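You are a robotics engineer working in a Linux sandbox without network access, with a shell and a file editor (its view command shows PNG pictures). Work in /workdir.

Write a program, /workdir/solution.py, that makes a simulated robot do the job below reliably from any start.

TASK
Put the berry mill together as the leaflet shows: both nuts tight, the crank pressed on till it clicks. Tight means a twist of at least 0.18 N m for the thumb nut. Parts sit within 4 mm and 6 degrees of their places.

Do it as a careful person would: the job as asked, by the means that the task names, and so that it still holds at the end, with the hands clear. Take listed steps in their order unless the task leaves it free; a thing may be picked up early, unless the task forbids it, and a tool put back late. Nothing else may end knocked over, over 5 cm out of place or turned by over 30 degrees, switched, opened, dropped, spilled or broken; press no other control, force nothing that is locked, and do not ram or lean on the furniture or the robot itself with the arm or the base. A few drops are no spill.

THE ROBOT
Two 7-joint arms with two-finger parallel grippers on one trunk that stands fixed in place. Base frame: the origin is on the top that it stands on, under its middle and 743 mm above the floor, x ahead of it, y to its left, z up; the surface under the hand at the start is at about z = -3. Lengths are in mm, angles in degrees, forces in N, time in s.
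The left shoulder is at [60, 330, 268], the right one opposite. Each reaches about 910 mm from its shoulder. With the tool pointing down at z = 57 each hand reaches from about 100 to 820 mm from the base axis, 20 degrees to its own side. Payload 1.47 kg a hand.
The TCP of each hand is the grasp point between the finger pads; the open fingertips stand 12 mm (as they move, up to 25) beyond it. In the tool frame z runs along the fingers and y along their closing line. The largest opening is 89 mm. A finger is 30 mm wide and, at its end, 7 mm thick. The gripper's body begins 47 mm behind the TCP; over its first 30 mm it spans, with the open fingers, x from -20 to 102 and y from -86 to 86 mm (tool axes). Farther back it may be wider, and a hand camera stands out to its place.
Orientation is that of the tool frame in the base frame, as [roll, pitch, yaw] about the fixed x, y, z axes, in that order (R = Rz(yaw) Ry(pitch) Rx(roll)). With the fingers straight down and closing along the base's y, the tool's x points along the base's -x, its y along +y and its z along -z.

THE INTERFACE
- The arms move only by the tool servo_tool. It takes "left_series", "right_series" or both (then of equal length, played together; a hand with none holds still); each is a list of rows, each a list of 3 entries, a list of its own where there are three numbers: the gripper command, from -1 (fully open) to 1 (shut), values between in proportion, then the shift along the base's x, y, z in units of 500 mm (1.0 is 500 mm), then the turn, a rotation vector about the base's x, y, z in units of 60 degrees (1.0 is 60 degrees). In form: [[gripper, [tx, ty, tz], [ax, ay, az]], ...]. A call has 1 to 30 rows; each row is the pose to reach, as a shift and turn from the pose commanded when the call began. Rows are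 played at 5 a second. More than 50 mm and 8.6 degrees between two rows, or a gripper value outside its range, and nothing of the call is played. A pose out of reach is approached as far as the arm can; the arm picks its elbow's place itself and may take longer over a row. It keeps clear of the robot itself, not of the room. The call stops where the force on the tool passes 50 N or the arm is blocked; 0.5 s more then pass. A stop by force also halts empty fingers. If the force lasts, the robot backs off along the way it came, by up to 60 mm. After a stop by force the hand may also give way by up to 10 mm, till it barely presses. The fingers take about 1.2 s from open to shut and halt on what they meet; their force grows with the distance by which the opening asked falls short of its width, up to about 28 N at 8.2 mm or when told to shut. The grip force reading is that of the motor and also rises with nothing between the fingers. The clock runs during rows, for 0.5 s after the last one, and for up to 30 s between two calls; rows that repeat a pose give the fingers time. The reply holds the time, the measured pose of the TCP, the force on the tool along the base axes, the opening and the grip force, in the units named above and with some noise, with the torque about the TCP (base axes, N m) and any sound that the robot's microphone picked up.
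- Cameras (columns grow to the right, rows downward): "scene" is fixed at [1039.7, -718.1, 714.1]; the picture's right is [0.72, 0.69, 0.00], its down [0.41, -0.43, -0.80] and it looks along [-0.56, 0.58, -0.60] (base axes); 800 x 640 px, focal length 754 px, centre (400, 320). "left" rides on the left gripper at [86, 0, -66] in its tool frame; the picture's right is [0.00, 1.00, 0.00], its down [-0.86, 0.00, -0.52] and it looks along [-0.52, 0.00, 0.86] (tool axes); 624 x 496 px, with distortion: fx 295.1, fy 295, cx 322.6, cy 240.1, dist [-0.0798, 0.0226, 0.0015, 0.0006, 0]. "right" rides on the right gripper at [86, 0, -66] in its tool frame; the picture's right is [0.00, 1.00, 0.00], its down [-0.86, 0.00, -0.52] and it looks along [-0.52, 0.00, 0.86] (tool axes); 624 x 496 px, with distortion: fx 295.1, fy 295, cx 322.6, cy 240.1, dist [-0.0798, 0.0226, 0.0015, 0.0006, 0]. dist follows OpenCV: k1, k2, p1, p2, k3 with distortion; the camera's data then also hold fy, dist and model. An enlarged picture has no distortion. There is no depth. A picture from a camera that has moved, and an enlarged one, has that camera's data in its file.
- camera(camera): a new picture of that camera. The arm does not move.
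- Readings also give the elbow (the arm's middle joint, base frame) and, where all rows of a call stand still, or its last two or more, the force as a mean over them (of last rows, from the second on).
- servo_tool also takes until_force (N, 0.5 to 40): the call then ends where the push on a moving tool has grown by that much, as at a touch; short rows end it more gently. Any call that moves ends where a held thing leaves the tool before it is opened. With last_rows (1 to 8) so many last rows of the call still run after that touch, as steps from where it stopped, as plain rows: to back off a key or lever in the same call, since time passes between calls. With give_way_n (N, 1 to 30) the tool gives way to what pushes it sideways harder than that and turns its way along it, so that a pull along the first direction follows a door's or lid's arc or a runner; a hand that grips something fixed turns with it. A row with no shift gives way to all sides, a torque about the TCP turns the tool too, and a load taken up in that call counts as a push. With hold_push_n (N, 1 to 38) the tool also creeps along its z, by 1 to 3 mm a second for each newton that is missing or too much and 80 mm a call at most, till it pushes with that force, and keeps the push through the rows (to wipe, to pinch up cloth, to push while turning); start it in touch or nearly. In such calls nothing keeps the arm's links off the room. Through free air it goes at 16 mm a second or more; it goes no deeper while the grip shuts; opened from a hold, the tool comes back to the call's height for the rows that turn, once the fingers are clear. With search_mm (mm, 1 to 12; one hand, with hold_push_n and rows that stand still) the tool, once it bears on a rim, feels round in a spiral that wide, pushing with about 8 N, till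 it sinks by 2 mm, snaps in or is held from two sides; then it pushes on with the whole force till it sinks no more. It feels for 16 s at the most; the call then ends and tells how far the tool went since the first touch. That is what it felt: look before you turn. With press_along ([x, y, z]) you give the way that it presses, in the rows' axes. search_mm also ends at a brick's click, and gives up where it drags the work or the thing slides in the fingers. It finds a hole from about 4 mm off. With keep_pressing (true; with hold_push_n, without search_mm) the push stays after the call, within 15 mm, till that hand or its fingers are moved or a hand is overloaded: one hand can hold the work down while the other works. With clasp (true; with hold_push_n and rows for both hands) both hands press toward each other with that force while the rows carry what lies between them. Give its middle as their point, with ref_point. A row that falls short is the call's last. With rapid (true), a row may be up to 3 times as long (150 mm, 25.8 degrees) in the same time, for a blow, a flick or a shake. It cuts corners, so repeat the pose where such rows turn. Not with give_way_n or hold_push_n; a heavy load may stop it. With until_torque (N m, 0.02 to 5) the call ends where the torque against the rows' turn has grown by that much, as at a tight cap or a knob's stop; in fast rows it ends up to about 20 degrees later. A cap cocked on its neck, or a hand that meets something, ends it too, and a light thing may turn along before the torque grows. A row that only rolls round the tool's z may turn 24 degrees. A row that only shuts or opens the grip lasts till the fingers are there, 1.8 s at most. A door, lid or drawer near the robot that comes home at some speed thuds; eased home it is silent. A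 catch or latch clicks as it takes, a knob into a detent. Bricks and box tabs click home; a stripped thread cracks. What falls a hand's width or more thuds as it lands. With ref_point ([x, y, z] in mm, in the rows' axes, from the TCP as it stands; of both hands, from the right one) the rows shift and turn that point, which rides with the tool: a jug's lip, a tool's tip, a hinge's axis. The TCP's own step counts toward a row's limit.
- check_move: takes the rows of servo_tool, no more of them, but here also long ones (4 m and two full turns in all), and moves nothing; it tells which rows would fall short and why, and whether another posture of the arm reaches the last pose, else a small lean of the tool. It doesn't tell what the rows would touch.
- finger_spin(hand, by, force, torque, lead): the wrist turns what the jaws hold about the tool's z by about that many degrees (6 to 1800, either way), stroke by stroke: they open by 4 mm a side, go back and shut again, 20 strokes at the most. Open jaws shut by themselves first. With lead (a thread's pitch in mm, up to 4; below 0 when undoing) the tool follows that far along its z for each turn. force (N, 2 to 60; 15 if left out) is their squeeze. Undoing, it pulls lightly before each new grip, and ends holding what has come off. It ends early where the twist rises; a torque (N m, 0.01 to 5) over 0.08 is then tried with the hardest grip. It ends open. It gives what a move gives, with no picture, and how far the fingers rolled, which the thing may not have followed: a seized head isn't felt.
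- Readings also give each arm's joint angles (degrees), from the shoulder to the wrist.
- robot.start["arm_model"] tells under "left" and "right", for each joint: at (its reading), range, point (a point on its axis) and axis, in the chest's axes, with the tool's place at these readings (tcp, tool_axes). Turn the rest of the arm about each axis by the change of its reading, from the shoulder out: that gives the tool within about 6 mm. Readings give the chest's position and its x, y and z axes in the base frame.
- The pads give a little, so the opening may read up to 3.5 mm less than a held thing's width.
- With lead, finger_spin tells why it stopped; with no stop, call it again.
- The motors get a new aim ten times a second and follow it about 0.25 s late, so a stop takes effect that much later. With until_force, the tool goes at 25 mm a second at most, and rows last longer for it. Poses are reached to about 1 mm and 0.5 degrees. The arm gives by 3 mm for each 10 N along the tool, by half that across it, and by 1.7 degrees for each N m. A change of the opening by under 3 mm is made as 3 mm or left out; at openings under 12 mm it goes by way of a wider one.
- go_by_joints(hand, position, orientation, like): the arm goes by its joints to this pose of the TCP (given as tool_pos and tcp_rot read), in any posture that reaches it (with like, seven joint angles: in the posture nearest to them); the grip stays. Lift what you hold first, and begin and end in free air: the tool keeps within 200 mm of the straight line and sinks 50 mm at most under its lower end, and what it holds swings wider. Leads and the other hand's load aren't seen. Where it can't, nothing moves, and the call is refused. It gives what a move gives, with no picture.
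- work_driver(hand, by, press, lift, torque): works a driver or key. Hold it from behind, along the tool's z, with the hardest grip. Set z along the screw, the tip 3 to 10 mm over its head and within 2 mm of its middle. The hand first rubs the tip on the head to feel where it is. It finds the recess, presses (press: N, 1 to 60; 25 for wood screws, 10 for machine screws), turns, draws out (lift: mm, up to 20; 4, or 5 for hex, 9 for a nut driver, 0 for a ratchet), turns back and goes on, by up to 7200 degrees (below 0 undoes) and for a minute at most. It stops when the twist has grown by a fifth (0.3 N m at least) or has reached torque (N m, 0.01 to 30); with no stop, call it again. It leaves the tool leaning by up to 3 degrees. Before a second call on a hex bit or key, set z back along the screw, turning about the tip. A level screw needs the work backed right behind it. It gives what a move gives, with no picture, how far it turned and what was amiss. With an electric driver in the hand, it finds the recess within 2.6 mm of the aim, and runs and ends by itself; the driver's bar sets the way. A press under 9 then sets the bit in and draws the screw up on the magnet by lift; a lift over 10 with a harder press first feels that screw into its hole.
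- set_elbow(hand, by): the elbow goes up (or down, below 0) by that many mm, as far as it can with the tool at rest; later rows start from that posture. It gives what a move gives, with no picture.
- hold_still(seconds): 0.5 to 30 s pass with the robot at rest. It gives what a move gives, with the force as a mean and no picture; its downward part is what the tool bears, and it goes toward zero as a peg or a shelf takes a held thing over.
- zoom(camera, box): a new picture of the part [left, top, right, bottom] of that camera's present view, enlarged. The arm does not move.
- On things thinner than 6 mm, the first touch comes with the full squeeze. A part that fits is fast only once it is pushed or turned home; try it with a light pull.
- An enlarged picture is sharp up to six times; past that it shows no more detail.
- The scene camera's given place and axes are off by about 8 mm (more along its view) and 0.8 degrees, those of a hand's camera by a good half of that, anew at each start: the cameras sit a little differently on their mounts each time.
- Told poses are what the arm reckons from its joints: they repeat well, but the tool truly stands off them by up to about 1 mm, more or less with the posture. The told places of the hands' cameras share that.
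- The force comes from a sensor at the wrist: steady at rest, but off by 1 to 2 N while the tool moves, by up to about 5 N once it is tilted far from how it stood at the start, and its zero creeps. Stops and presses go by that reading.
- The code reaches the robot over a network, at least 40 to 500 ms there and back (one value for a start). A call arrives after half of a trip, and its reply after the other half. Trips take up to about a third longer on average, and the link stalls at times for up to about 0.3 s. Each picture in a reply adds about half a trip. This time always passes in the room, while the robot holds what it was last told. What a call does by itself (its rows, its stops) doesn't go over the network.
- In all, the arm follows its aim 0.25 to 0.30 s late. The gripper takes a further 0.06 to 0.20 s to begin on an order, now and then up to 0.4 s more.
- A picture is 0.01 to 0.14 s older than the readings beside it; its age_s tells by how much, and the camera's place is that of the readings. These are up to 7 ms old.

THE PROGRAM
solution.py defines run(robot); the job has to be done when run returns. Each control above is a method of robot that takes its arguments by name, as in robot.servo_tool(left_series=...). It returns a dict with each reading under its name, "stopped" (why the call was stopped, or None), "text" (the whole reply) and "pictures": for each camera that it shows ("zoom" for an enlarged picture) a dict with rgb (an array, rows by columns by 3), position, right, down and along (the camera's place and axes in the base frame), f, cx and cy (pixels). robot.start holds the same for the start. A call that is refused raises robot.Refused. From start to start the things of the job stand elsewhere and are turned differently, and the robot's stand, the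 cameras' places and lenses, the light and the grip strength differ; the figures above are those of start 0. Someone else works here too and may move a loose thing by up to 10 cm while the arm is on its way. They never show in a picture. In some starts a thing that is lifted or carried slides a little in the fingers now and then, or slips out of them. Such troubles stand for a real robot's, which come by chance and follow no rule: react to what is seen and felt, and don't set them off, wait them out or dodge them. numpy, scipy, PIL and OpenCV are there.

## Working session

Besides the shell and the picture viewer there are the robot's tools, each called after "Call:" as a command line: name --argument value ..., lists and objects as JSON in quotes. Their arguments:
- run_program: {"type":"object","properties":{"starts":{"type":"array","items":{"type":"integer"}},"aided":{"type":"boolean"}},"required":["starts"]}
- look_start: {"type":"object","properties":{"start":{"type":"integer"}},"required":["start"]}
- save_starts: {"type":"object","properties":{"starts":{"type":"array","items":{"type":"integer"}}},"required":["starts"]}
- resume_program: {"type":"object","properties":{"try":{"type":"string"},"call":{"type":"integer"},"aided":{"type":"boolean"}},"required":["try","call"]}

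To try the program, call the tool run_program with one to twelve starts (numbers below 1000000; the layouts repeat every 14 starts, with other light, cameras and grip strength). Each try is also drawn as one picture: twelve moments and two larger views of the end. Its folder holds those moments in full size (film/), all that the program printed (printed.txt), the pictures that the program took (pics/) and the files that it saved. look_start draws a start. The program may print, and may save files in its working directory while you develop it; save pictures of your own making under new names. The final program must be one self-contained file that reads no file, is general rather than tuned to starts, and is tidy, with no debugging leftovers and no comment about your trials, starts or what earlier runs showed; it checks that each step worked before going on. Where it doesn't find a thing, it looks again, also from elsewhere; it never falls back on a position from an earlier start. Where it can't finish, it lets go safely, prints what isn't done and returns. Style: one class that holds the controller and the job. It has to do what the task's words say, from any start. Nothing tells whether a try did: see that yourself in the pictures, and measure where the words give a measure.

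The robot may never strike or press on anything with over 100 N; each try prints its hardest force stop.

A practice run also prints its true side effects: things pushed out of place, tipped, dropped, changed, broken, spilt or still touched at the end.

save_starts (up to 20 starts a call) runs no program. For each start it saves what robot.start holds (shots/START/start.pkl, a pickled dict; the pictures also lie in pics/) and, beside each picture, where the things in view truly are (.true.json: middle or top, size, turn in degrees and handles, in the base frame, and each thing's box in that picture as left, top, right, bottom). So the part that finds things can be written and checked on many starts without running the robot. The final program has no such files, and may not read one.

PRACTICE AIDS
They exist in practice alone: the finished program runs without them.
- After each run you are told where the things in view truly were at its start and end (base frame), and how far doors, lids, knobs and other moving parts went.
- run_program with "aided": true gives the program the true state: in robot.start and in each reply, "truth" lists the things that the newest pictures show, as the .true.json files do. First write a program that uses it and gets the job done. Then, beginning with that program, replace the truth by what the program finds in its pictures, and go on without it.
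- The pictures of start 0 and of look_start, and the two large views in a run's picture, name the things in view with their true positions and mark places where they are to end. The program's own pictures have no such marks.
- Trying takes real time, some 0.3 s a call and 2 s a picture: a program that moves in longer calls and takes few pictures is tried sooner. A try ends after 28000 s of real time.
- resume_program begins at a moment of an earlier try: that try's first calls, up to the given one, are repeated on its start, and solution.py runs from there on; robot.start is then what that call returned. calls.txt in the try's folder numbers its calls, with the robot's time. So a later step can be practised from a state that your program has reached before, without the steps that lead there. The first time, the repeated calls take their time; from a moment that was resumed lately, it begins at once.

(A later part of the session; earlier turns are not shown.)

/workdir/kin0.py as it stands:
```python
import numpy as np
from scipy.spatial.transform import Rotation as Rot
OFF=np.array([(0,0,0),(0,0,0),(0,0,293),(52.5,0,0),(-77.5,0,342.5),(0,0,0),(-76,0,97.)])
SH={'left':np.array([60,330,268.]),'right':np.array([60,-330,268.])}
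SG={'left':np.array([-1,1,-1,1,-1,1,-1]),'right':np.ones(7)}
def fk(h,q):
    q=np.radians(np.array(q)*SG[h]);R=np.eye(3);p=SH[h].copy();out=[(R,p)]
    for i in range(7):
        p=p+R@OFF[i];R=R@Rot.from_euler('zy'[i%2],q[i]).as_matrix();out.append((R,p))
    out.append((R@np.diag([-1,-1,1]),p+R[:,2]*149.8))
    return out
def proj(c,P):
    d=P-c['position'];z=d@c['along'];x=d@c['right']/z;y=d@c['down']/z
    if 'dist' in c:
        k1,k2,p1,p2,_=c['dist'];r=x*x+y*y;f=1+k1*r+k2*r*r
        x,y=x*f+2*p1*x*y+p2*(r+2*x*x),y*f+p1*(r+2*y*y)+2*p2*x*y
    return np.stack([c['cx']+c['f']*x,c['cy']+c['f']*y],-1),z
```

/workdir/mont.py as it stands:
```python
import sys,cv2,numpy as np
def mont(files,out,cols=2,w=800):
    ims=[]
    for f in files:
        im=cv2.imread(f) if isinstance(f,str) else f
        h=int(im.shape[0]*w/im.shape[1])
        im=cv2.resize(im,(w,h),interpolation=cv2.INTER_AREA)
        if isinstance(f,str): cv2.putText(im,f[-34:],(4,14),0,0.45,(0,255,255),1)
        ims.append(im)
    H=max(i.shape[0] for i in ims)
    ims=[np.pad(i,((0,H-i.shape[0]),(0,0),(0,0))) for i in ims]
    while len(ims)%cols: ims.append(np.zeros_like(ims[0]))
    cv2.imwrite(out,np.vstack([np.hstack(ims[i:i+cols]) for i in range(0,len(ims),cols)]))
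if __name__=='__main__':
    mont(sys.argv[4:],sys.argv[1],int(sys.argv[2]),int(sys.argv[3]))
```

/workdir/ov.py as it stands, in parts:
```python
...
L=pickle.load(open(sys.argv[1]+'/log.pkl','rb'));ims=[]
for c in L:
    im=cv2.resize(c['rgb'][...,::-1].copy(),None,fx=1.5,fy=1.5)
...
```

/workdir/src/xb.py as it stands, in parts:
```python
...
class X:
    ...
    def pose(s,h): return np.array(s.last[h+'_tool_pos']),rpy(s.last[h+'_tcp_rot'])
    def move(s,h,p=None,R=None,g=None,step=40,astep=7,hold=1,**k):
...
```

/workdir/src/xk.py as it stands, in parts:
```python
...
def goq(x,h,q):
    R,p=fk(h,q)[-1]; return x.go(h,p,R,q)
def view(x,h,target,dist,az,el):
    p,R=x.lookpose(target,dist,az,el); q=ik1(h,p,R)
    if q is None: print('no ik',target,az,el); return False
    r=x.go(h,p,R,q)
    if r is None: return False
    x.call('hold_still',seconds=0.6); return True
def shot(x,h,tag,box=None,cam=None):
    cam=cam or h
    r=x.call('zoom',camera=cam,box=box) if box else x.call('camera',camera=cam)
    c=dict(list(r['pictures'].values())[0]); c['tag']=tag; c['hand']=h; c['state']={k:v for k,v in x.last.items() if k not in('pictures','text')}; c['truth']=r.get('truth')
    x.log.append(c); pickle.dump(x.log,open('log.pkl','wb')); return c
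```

View /workdir/v/b.png

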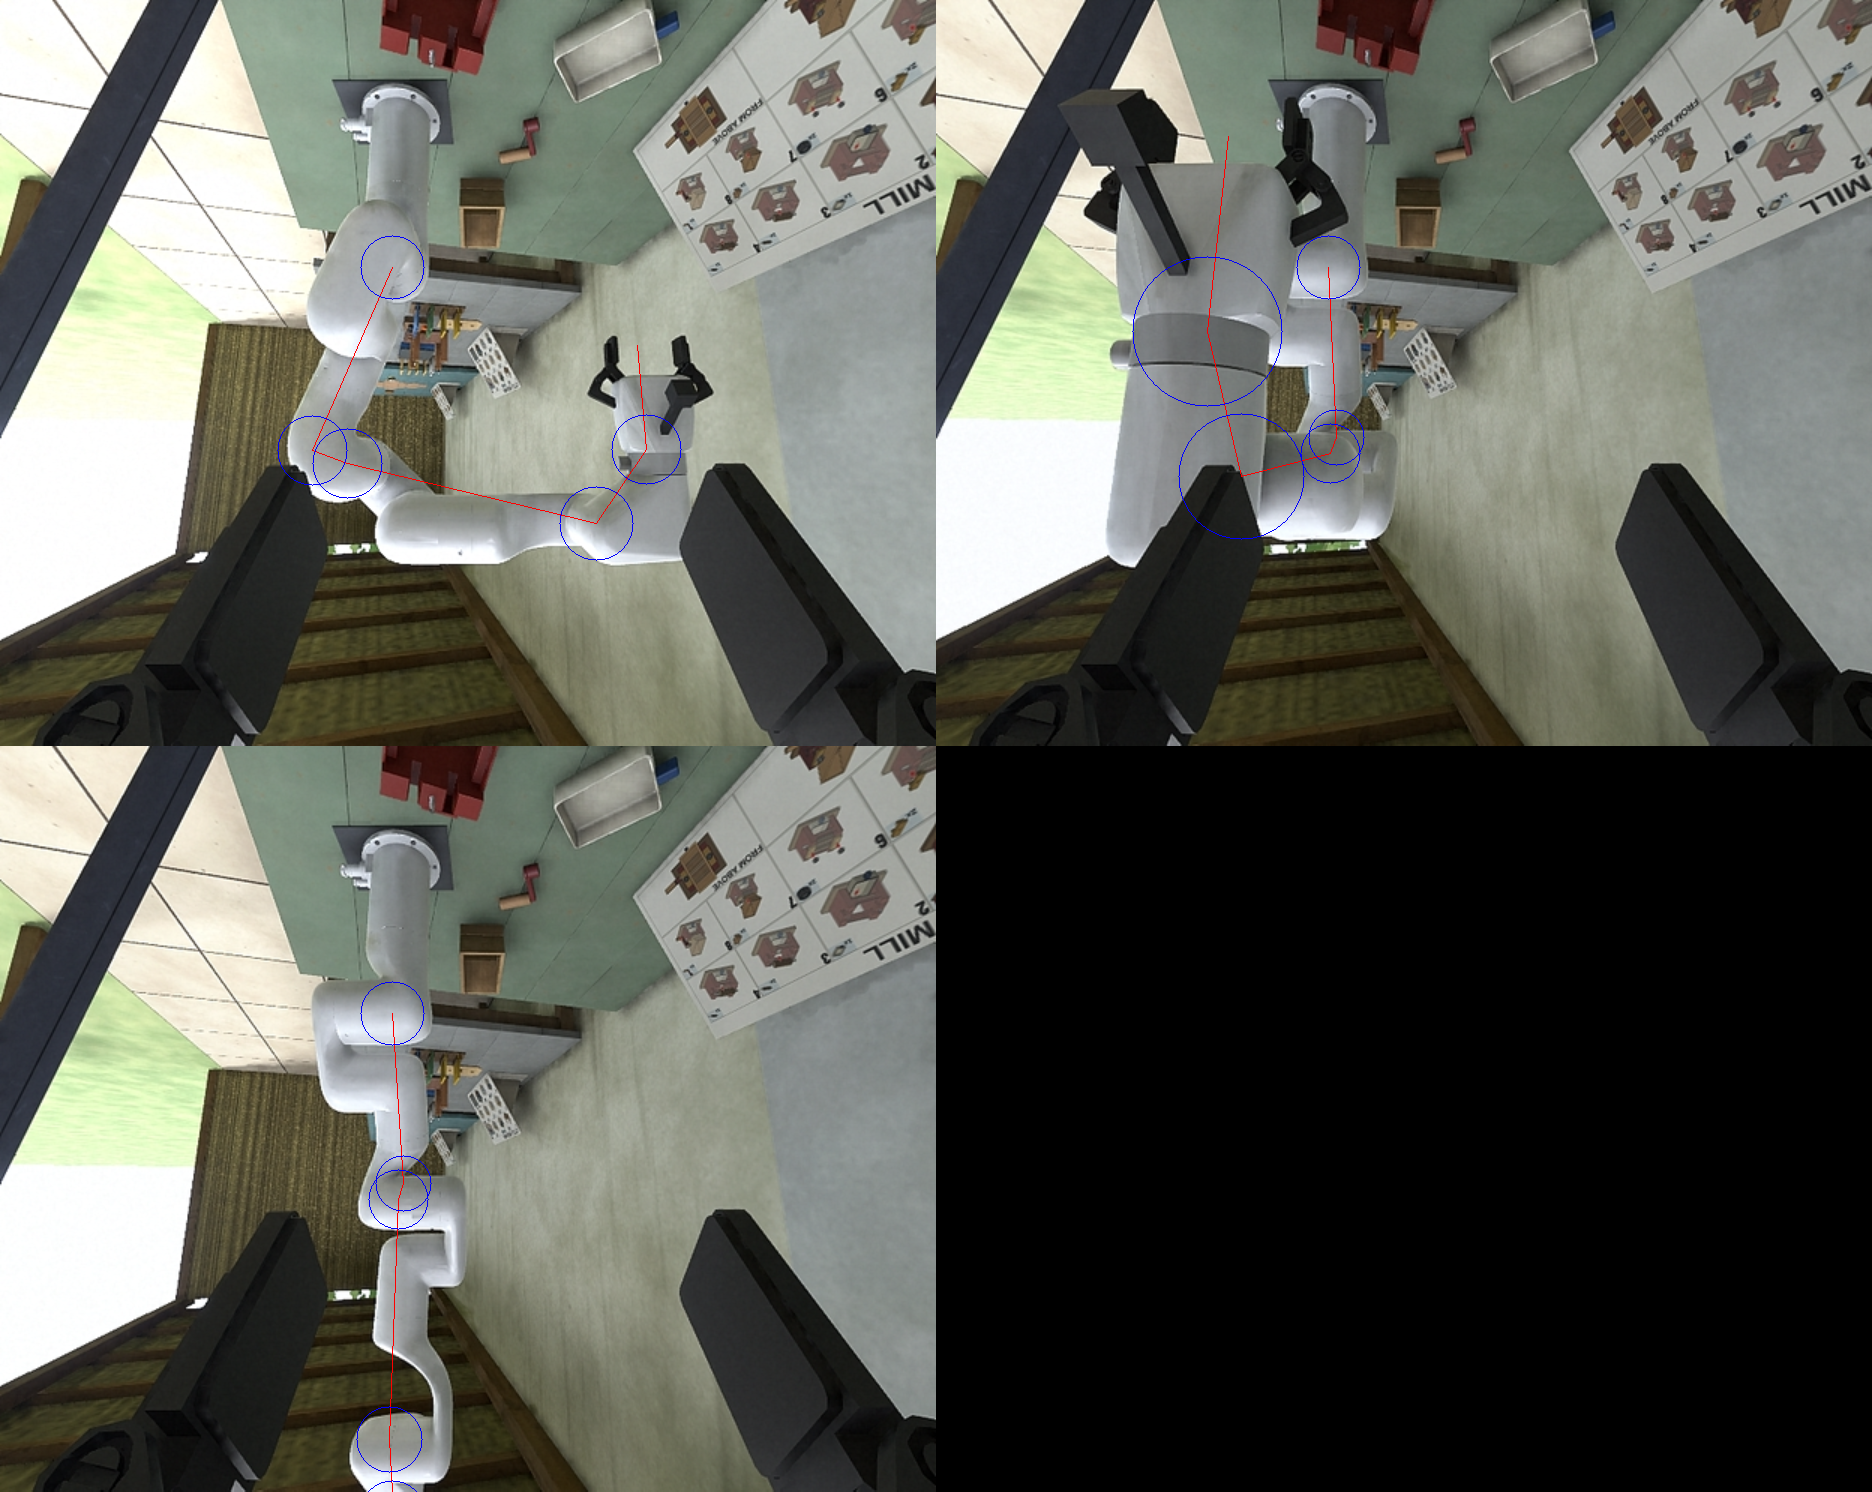

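View /workdir/v/a.png

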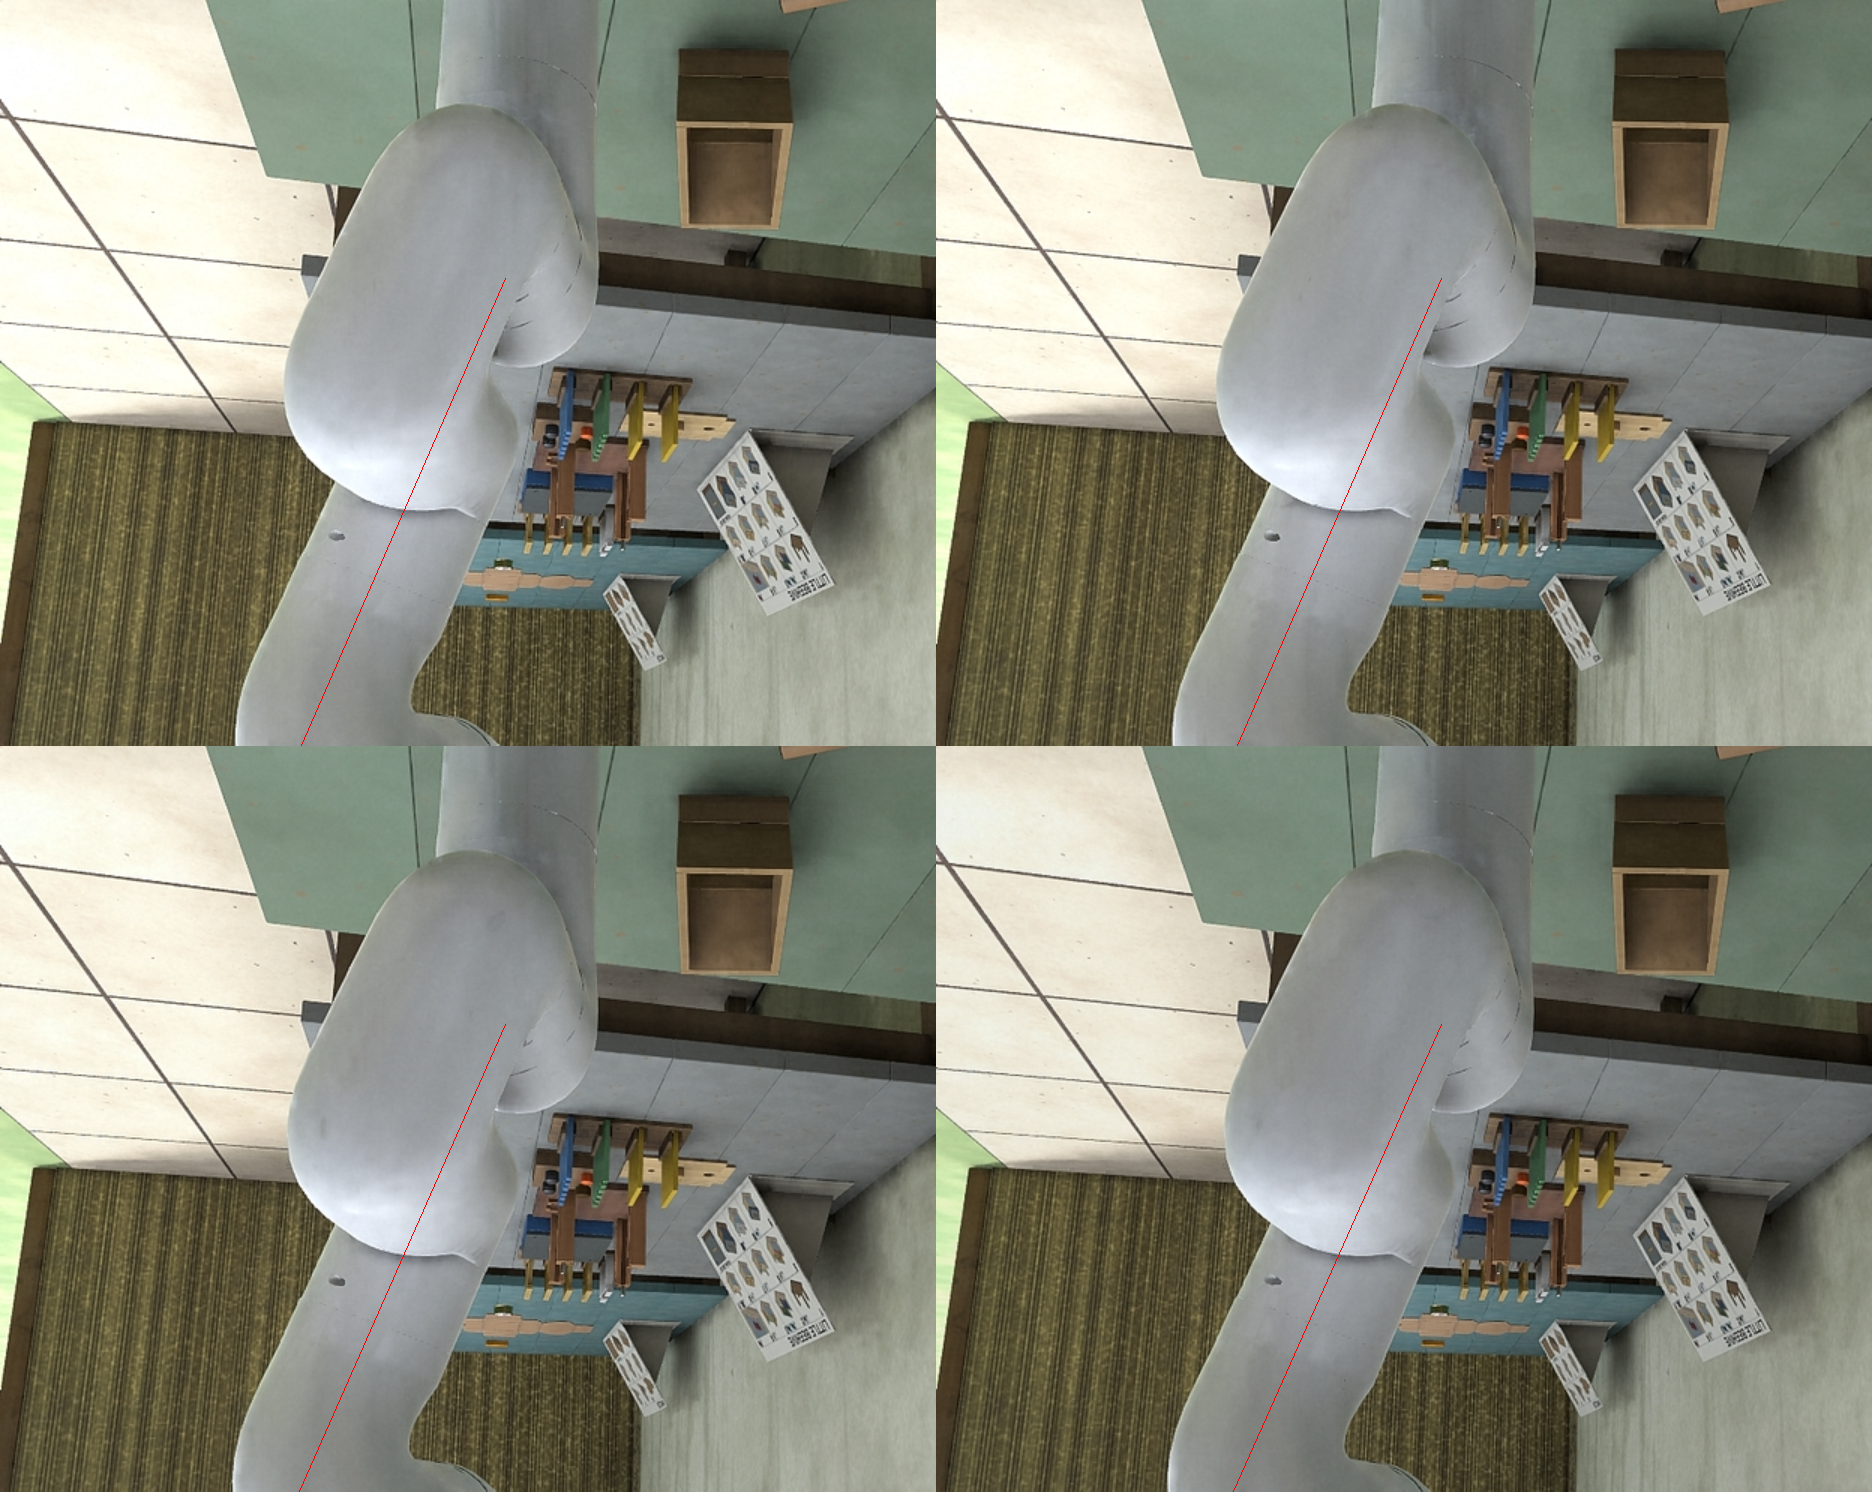

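```bash
cd /workdir; cat >> src/xk.py <<'E'
def proj(c,P):
    d=P-c['position'];z=d@c['along'];x=d@c['right']/z;y=d@c['down']/z
    if 'dist' in c:
        k1,k2,p1,p2,_=c['dist'];r=x*x+y*y;f=1+k1*r+k2*r*r
        x,y=x*f+2*p1*x*y+p2*(r+2*x*x),y*f+p1*(r+2*y*y)+2*p2*x*y
    return np.stack([c['cx']+c['f']*x,c['cy']+c['f']*y],-1),z
def zoomat(x,h,tag,P,rad):
    p,R=x.pose(h)
    c=dict(position=p+R@[86,0,-66],right=R@[0,1,0],down=R@[-.8552,0,-.5183],along=R@[-.5183,0,.8552],f=295.1,cx=322.6,cy=240.1,dist=[-0.0798, 0.0226, 0.0015, 0.0006, 0])
    uv,z=proj(c,np.array([P],float));r=295*rad/z[0];u,v=uv[0]
    return shot(x,h,tag,[int(max(0,u-r*1.25)),int(max(0,v-r)),int(min(624,u+r*1.25)),int(min(496,v+r))])
E
cat > src/e1.py <<'E'
def run(robot):
    x=X(robot)
    goq(x,'left',[10,-20,0,110,0,90,-100])
    goq(x,'right',[0,-20,0,110,0,90,-90])
    view(x,'left',[427,-330,430],600,-90,12)
    for q7,g in ((-90,-1),(-90,1),(0,-1)):
        goq(x,'right',[0,-20,0,110,0,90,q7]); x.move('right',g=g,hold=8)
        zoomat(x,'left','g',[427,-330,490],150)
    x.move('right',g=0,hold=8);shot(x,'right','own',[0,0,624,496])
    for g in (-0.5,0.5,0.8,1): x.move('right',g=g,hold=8);shot(x,'right','own',[0,0,624,496])
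    for t,az in (([0,0,200],-120),([0,0,200],-160)):
        view(x,'left',t,480,az,30);shot(x,'left','pole',[0,0,624,496])
E
cat src/xb.py src/xk.py src/e1.py > solution.py
python3 - <<'E'
s=open('/workdir/ov.py').read()
s=s[:s.index('mont([i')]+"mont([i[::-1,::-1] for i,c in zip(ims,L) if c['tag']=='g'],'v/a.png',3,620);mont([i[::-1,::-1] for i,c in zip(ims,L) if c['tag']=='pole'],'v/b.png',2,800)\n"
s=s.replace("    else:\n","""    elif c['tag']=='pole':
        for zz in range(0,501,100):
            uv,_=proj(c,np.array([[a,0,zz] for a in range(-200,101,50)],float));cv2.polylines(im,[(uv*1.5).astype(int)],False,(0,255,255),1)
        for a in range(-200,101,50):
            uv,_=proj(c,np.array([[a,0,zz] for zz in (0,500)],float));cv2.polylines(im,[(uv*1.5).astype(int)],False,(0,255*(a!=0),255),1)
    else:
""")
open('/workdir/ov.py','w').write(s)
E
```

```text
(no output)
```

Call:
run_program --starts '[9]'

```text
start 9: the program ran to its end; ended at 47 s after 29 calls; force stops 0; side effects: none; picture: runs/006_start9/film.png
truly, at the start (base frame, mm): mill frame middle [157.0, -66.0, 65.0], turned -108.0 degrees; juice pan middle [372.0, -201.0, 15.0], turned 122.0 degrees; long-shafted roller middle [189.0, 137.0, 24.0], turned -164.0 degrees; short-shafted roller middle [251.0, 169.0, 24.0], turned -164.0 degrees; bearing cap middle [337.0, 155.0, 11.0], turned -19.0 degrees; bearing cap middle [429.0, 63.0, 11.0], turned -158.0 degrees; wooden hopper middle [189.0, -540.0, 41.0], turned 178.0 degrees; thumb nut middle [489.0, -35.0, 6.0], turned 18.0 degrees; thumb nut middle [270.0, -113.0, 6.0], turned 98.0 degrees; crank middle [256.0, -379.0, 9.0], turned -74.0 degrees; leaflet middle [620.0, -234.0, 131.0], turned -107.0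 degrees
truly, at the end (base frame, mm): mill frame middle [157.0, -66.0, 65.0], turned -108.0 degrees; juice pan middle [372.0, -201.0, 15.0], turned 122.0 degrees; long-shafted roller middle [189.0, 137.0, 24.0], turned -164.0 degrees; short-shafted roller middle [251.0, 169.0, 24.0], turned -164.0 degrees; bearing cap middle [337.0, 155.0, 11.0], turned -19.0 degrees; bearing cap middle [429.0, 63.0, 11.0], turned -158.0 degrees; wooden hopper middle [189.0, -540.0, 41.0], turned 178.0 degrees; thumb nut middle [489.0, -35.0, 6.0], turned 18.0 degrees; thumb nut middle [270.0, -113.0, 6.0], turned 98.0 degrees; crank middle [256.0, -379.0, 9.0], turned -74.0 degrees; leaflet middle [620.0, -234.0, 131.0], turned -107.0 degrees; roller cradle middle [216.0, 159.0, 8.0], turned -74.0 degrees
.8, 392.0] [179.8, 0.1, -0.1] F [-0.2, -0.3, -0.2] M [0.03, -0.03, 0.01] w 44.7 0.1 q [-2.2, -19.9, 1.9, 109.9, 0.4, 90.1, -0.3]
zoom {'camera': 'right', 'box': [0, 0, 624, 496]} real 0.8 t None stop None ['zoom']
servo_tool {} real 1.5 t 30.6 stop None []
    right [427.8, -329.8, 391.9] [179.8, 0.1, -0.1] F [-0.4, -0.1, -0.3] M [0.0, -0.06, 0.01] w 66.8 0.0 q [-2.2, -19.9, 1.9, 109.9, 0.4, 90.1, -0.3]
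zoom {'camera': 'right', 'box': [0, 0, 624, 496]} real 0.6 t None stop None ['zoom']
servo_tool {} real 2.0 t 34.0 stop None []
    right [427.8, -329.8, 391.9] [179.8, 0.1, -0.1] F [-0.1, -0.2, -0.2] M [0.02, -0.02, 0.0] w 21.6 0.0 q [-2.2, -19.9, 1.9, 109.9, 0.4, 90.1, -0.3]
zoom {'camera': 'right', 'box': [0, 0, 624, 496]} real 0.7 t None stop None ['zoom']
servo_tool {} real 1.6 t 36.9 stop None []
    right [427.8, -329.8, 391.8] [179.8, 0.1, -0.1] F [-0.2, -0.2, -0.4] M [0.03, -0.03, 0.01] w 9.7 0.0 q [-2.2, -19.9, 1.9, 109.9, 0.4, 90.1, -0.3]
zoom {'camera': 'right', 'box': [0, 0, 624, 496]} real 0.5 t None stop None ['zoom']
servo_tool {} real 1.5 t 39.6 stop None []
    right [427.8, -329.8, 391.8] [179.8, 0.1, -0.1] F [-0.3, -0.2, -0.3] M [0.03, -0.06, 0.01] w 0.0 22.6 q [-2.2, -19.9, 1.9, 109.9, 0.4, 90.1, -0.3]
zoom {'camera': 'right', 'box': [0, 0, 624, 496]} real 0.7 t None stop None ['zoom']
go_by_joints {'hand': 'left', 'position': [154.26985507384757, 267.20322706419154, 423.56066723369776], 'orientation': [180.0, 28.78174571801459, 60.00000000000002], 'like': [143.59177998550723, -100.70259424626074, -6.333625893660125, 127.53506852503668, -20.927712266721098, 124.15993028392752, -172.99999999888797]} real 1.5 t 42.0 stop None []
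    left [154.4, 267.2, 423.4] [179.8, 28.7, 60.0] q [-47.3, -56.6, 9.2, 124.2, 23.4, 137.9, 29.9]
hold_still {'seconds': 0.6} real 0.7 t 43.1 stop None []
zoom {'camera': 'left', 'box': [0, 0, 624, 496]} real 0.6 t None stop None ['zoom']
go_by_joints {'hand': 'left', 'position': [289.93248884521233, 105.52679588637506, 423.56066723369776], 'orientation': [180.0, 28.781745718014566, 20.000000000000014], 'like': [32.34805538440832, -14.33607560491283, -4.638927384899362, 100.97993422782291, 21.459310731250035, 111.93607475397428, 52.85616738015342]} real 1.7 t 45.8 stop None []
    left [289.8, 104.7, 423.0] [179.9, 28.7, 20.1] q [30.3, -14.4, -2.9, 101.1, 21.8, 111.9, 52.6]
hold_still {'seconds': 0.6} real 1.1 t 47.0 stop None []
zoom {'camera': 'left', 'box': [0, 0, 624, 496]} real 0.7 t None stop None ['zoom']
```

```bash
cd /workdir; d=$(ls -d runs/* | tail -1); echo $d; grep '^  \|REF\|no ik' $d/printed.txt | cut -c1-150; python3 ov.py $d
```

```text
runs/006_start9
    left [421.5, 267.0, 392.1] [180.0, 0.1, -110.0] q [11.4, -20.1, -1.1, 110.0, -0.5, 90.1, -99.6]
    right [427.6, -329.7, 391.7] [179.8, 0.0, 89.8] q [1.1, -20.2, -0.8, 110.2, -0.3, 89.8, -89.5]
    left [426.9, 149.8, 571.9] [180.0, 46.6, 90.1] q [7.3, -13.6, -6.8, 88.1, 45.9, 100.2, 101.5]
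    right [427.6, -329.7, 391.8] [179.8, 0.0, 90.0] q [1.2, -20.2, -0.9, 110.3, -0.3, 89.7, -89.6]
    right [427.6, -329.7, 391.8] [179.8, 0.0, 90.0] F [-0.2, -0.1, 0.0] M [0.01, -0.03, 0.01] w 88.8 0.0 q [1.2, -20.2, -0.9, 110.3, -0.3, 89.7, -89.6
    right [427.6, -329.7, 391.8] [179.8, 0.0, 90.0] q [1.2, -20.2, -0.9, 110.3, -0.3, 89.7, -89.6]
    right [427.7, -329.8, 391.7] [179.8, 0.0, 90.0] F [-0.1, -0.1, 0.1] M [0.0, -0.02, 0.01] w 0.0 22.8 q [1.2, -20.2, -0.9, 110.3, -0.3, 89.7, -89.6]
    right [427.7, -329.8, 391.9] [179.8, 0.1, -0.2] q [-2.3, -19.9, 1.9, 109.9, 0.4, 90.1, -0.3]
    right [427.7, -329.8, 392.0] [179.8, 0.1, -0.1] F [-0.3, -0.1, -0.2] M [0.02, -0.04, 0.01] w 88.8 0.2 q [-2.2, -19.9, 1.9, 109.9, 0.4, 90.1, -0.3]
    right [427.7, -329.8, 392.0] [179.8, 0.1, -0.1] F [-0.2, -0.3, -0.2] M [0.03, -0.03, 0.01] w 44.7 0.1 q [-2.2, -19.9, 1.9, 109.9, 0.4, 90.1, -0.3]
    right [427.8, -329.8, 391.9] [179.8, 0.1, -0.1] F [-0.4, -0.1, -0.3] M [0.0, -0.06, 0.01] w 66.8 0.0 q [-2.2, -19.9, 1.9, 109.9, 0.4, 90.1, -0.3]
    right [427.8, -329.8, 391.9] [179.8, 0.1, -0.1] F [-0.1, -0.2, -0.2] M [0.02, -0.02, 0.0] w 21.6 0.0 q [-2.2, -19.9, 1.9, 109.9, 0.4, 90.1, -0.3]
    right [427.8, -329.8, 391.8] [179.8, 0.1, -0.1] F [-0.2, -0.2, -0.4] M [0.03, -0.03, 0.01] w 9.7 0.0 q [-2.2, -19.9, 1.9, 109.9, 0.4, 90.1, -0.3]
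    right [427.8, -329.8, 391.8] [179.8, 0.1, -0.1] F [-0.3, -0.2, -0.3] M [0.03, -0.06, 0.01] w 0.0 22.6 q [-2.2, -19.9, 1.9, 109.9, 0.4, 90.1, -0.3]
    left [154.4, 267.2, 423.4] [179.8, 28.7, 60.0] q [-47.3, -56.6, 9.2, 124.2, 23.4, 137.9, 29.9]
    left [289.8, 104.7, 423.0] [179.9, 28.7, 20.1] q [30.3, -14.4, -2.9, 101.1, 21.8, 111.9, 52.6]Traceback (most recent call last):
  File "/workdir/ov.py", line 24, in <module>
    uv,z=proj(c,p[None]);cv2.circle(im,tuple((uv[0]*1.5).astype(int)),int(1.5*c['f']*50/z[0]),(255,0,0),1)
                         ~~~~~~~~~~^^^^^^^^^^^^^^^^^^^^^^^^^^^^^^^^^^^^^^^^^^^^^^^^^^^^^^^^^^^^^^^^^^^^^^^
cv2.error: OpenCV(4.12.0) /io/opencv/modules/imgproc/src/drawing.cpp:1912: error: (-215:Assertion failed) radius >= 0 && thickness <= MAX_THICKNESS && 0 <= shift && shift <= XY_SHIFT in function 'circle'
```

View /workdir/v/a.png

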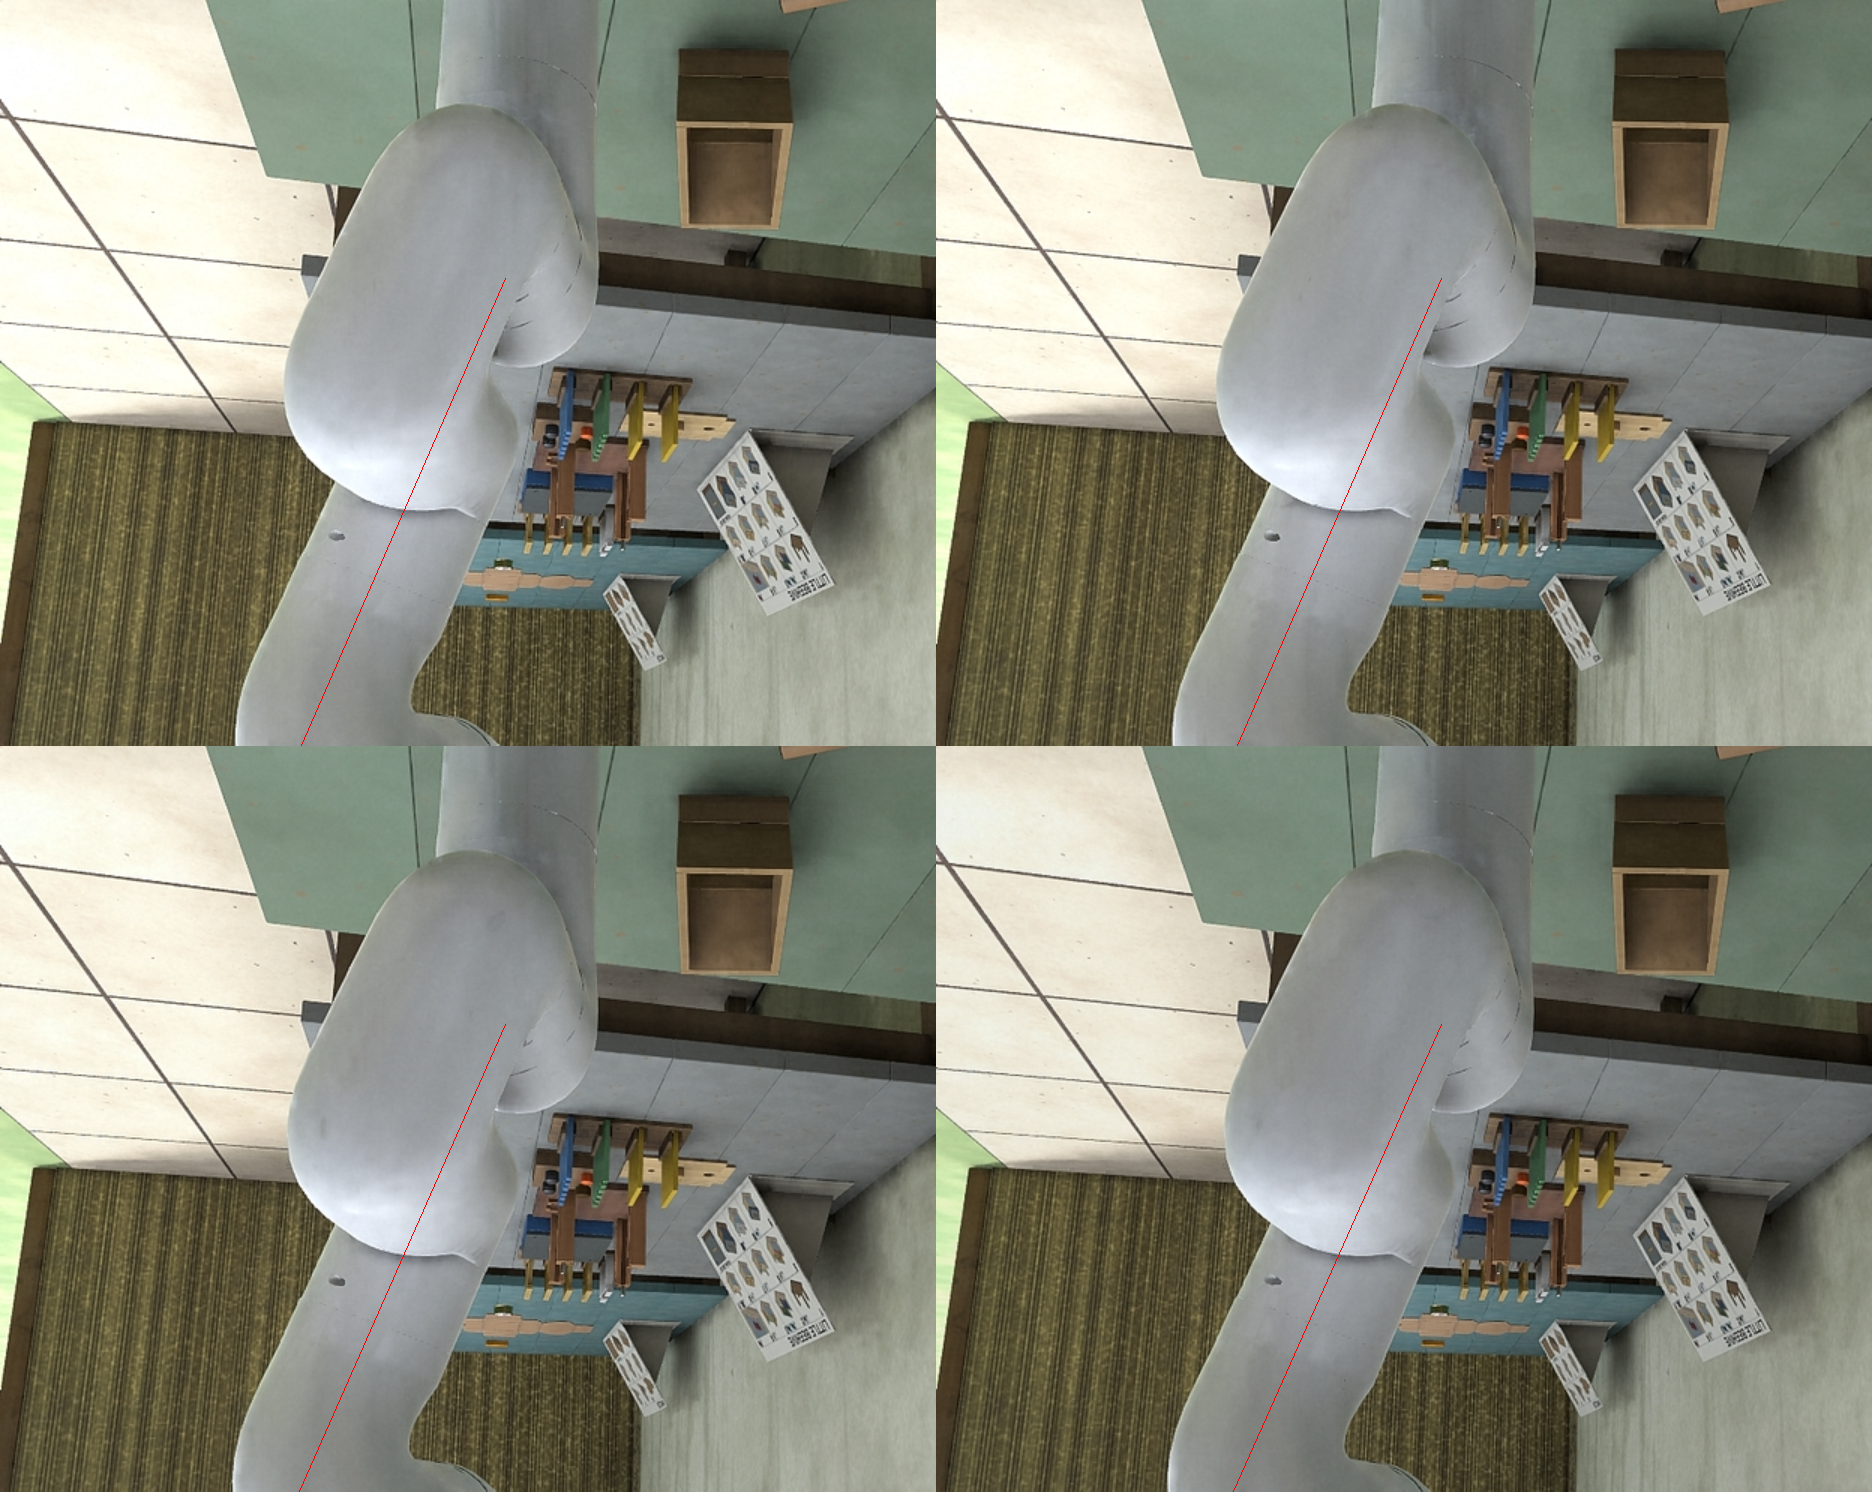

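View /workdir/v/b.png

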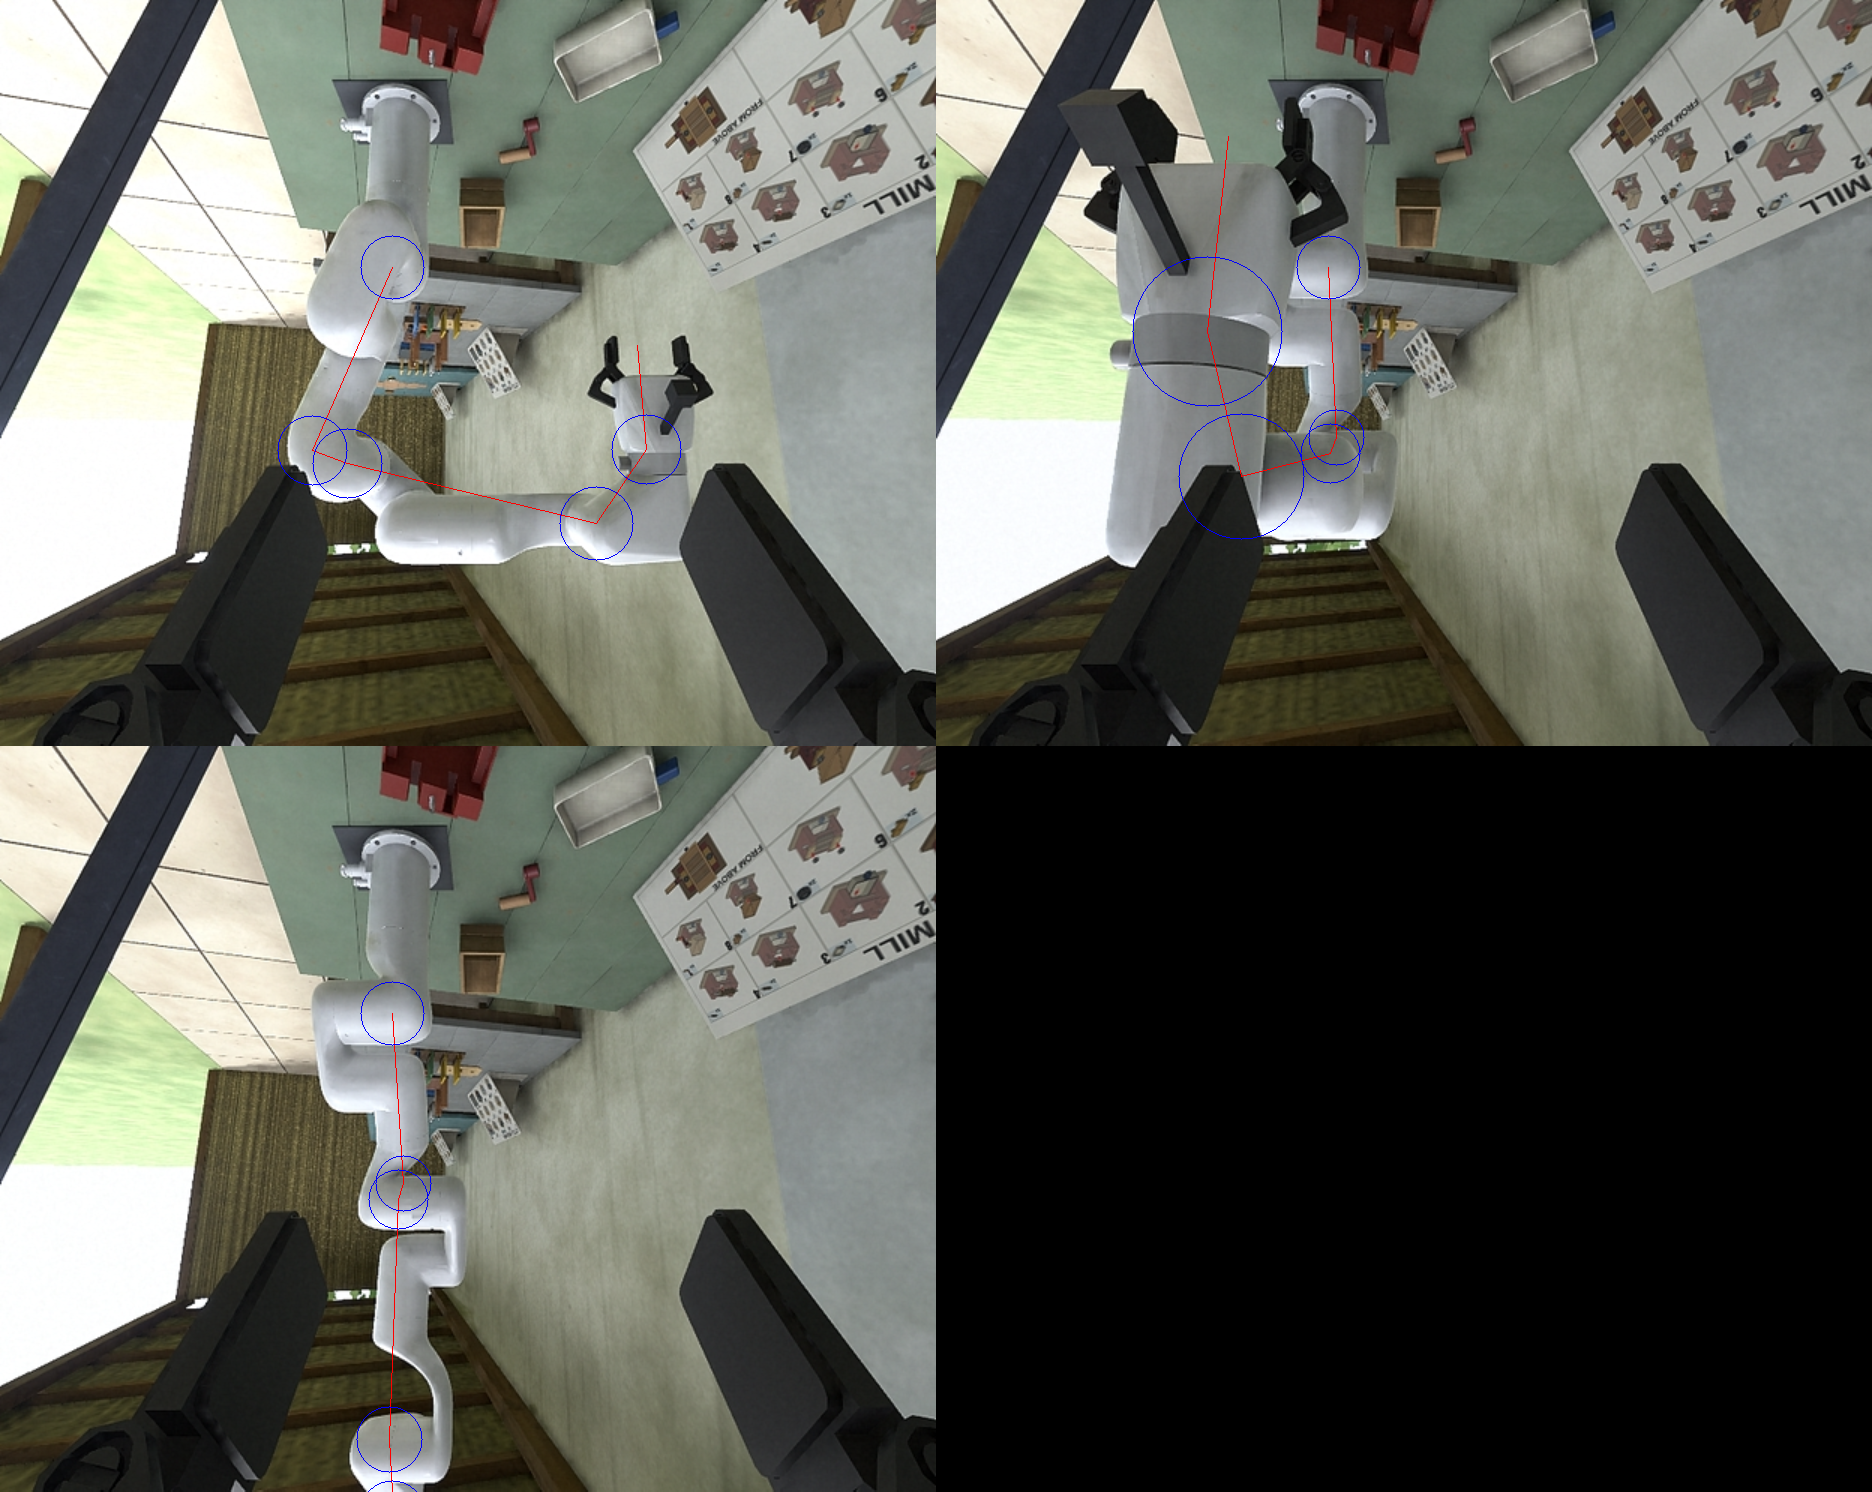

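```bash
cd /workdir; rm v/a.png v/b.png; sed -i "s/^for c in L:/L=[c for c in L if c['tag']!='own']\nfor c in L:/" ov.py; python3 ov.py runs/006_start9 && ls v
```

```text
a.png
b.png
c.png
```

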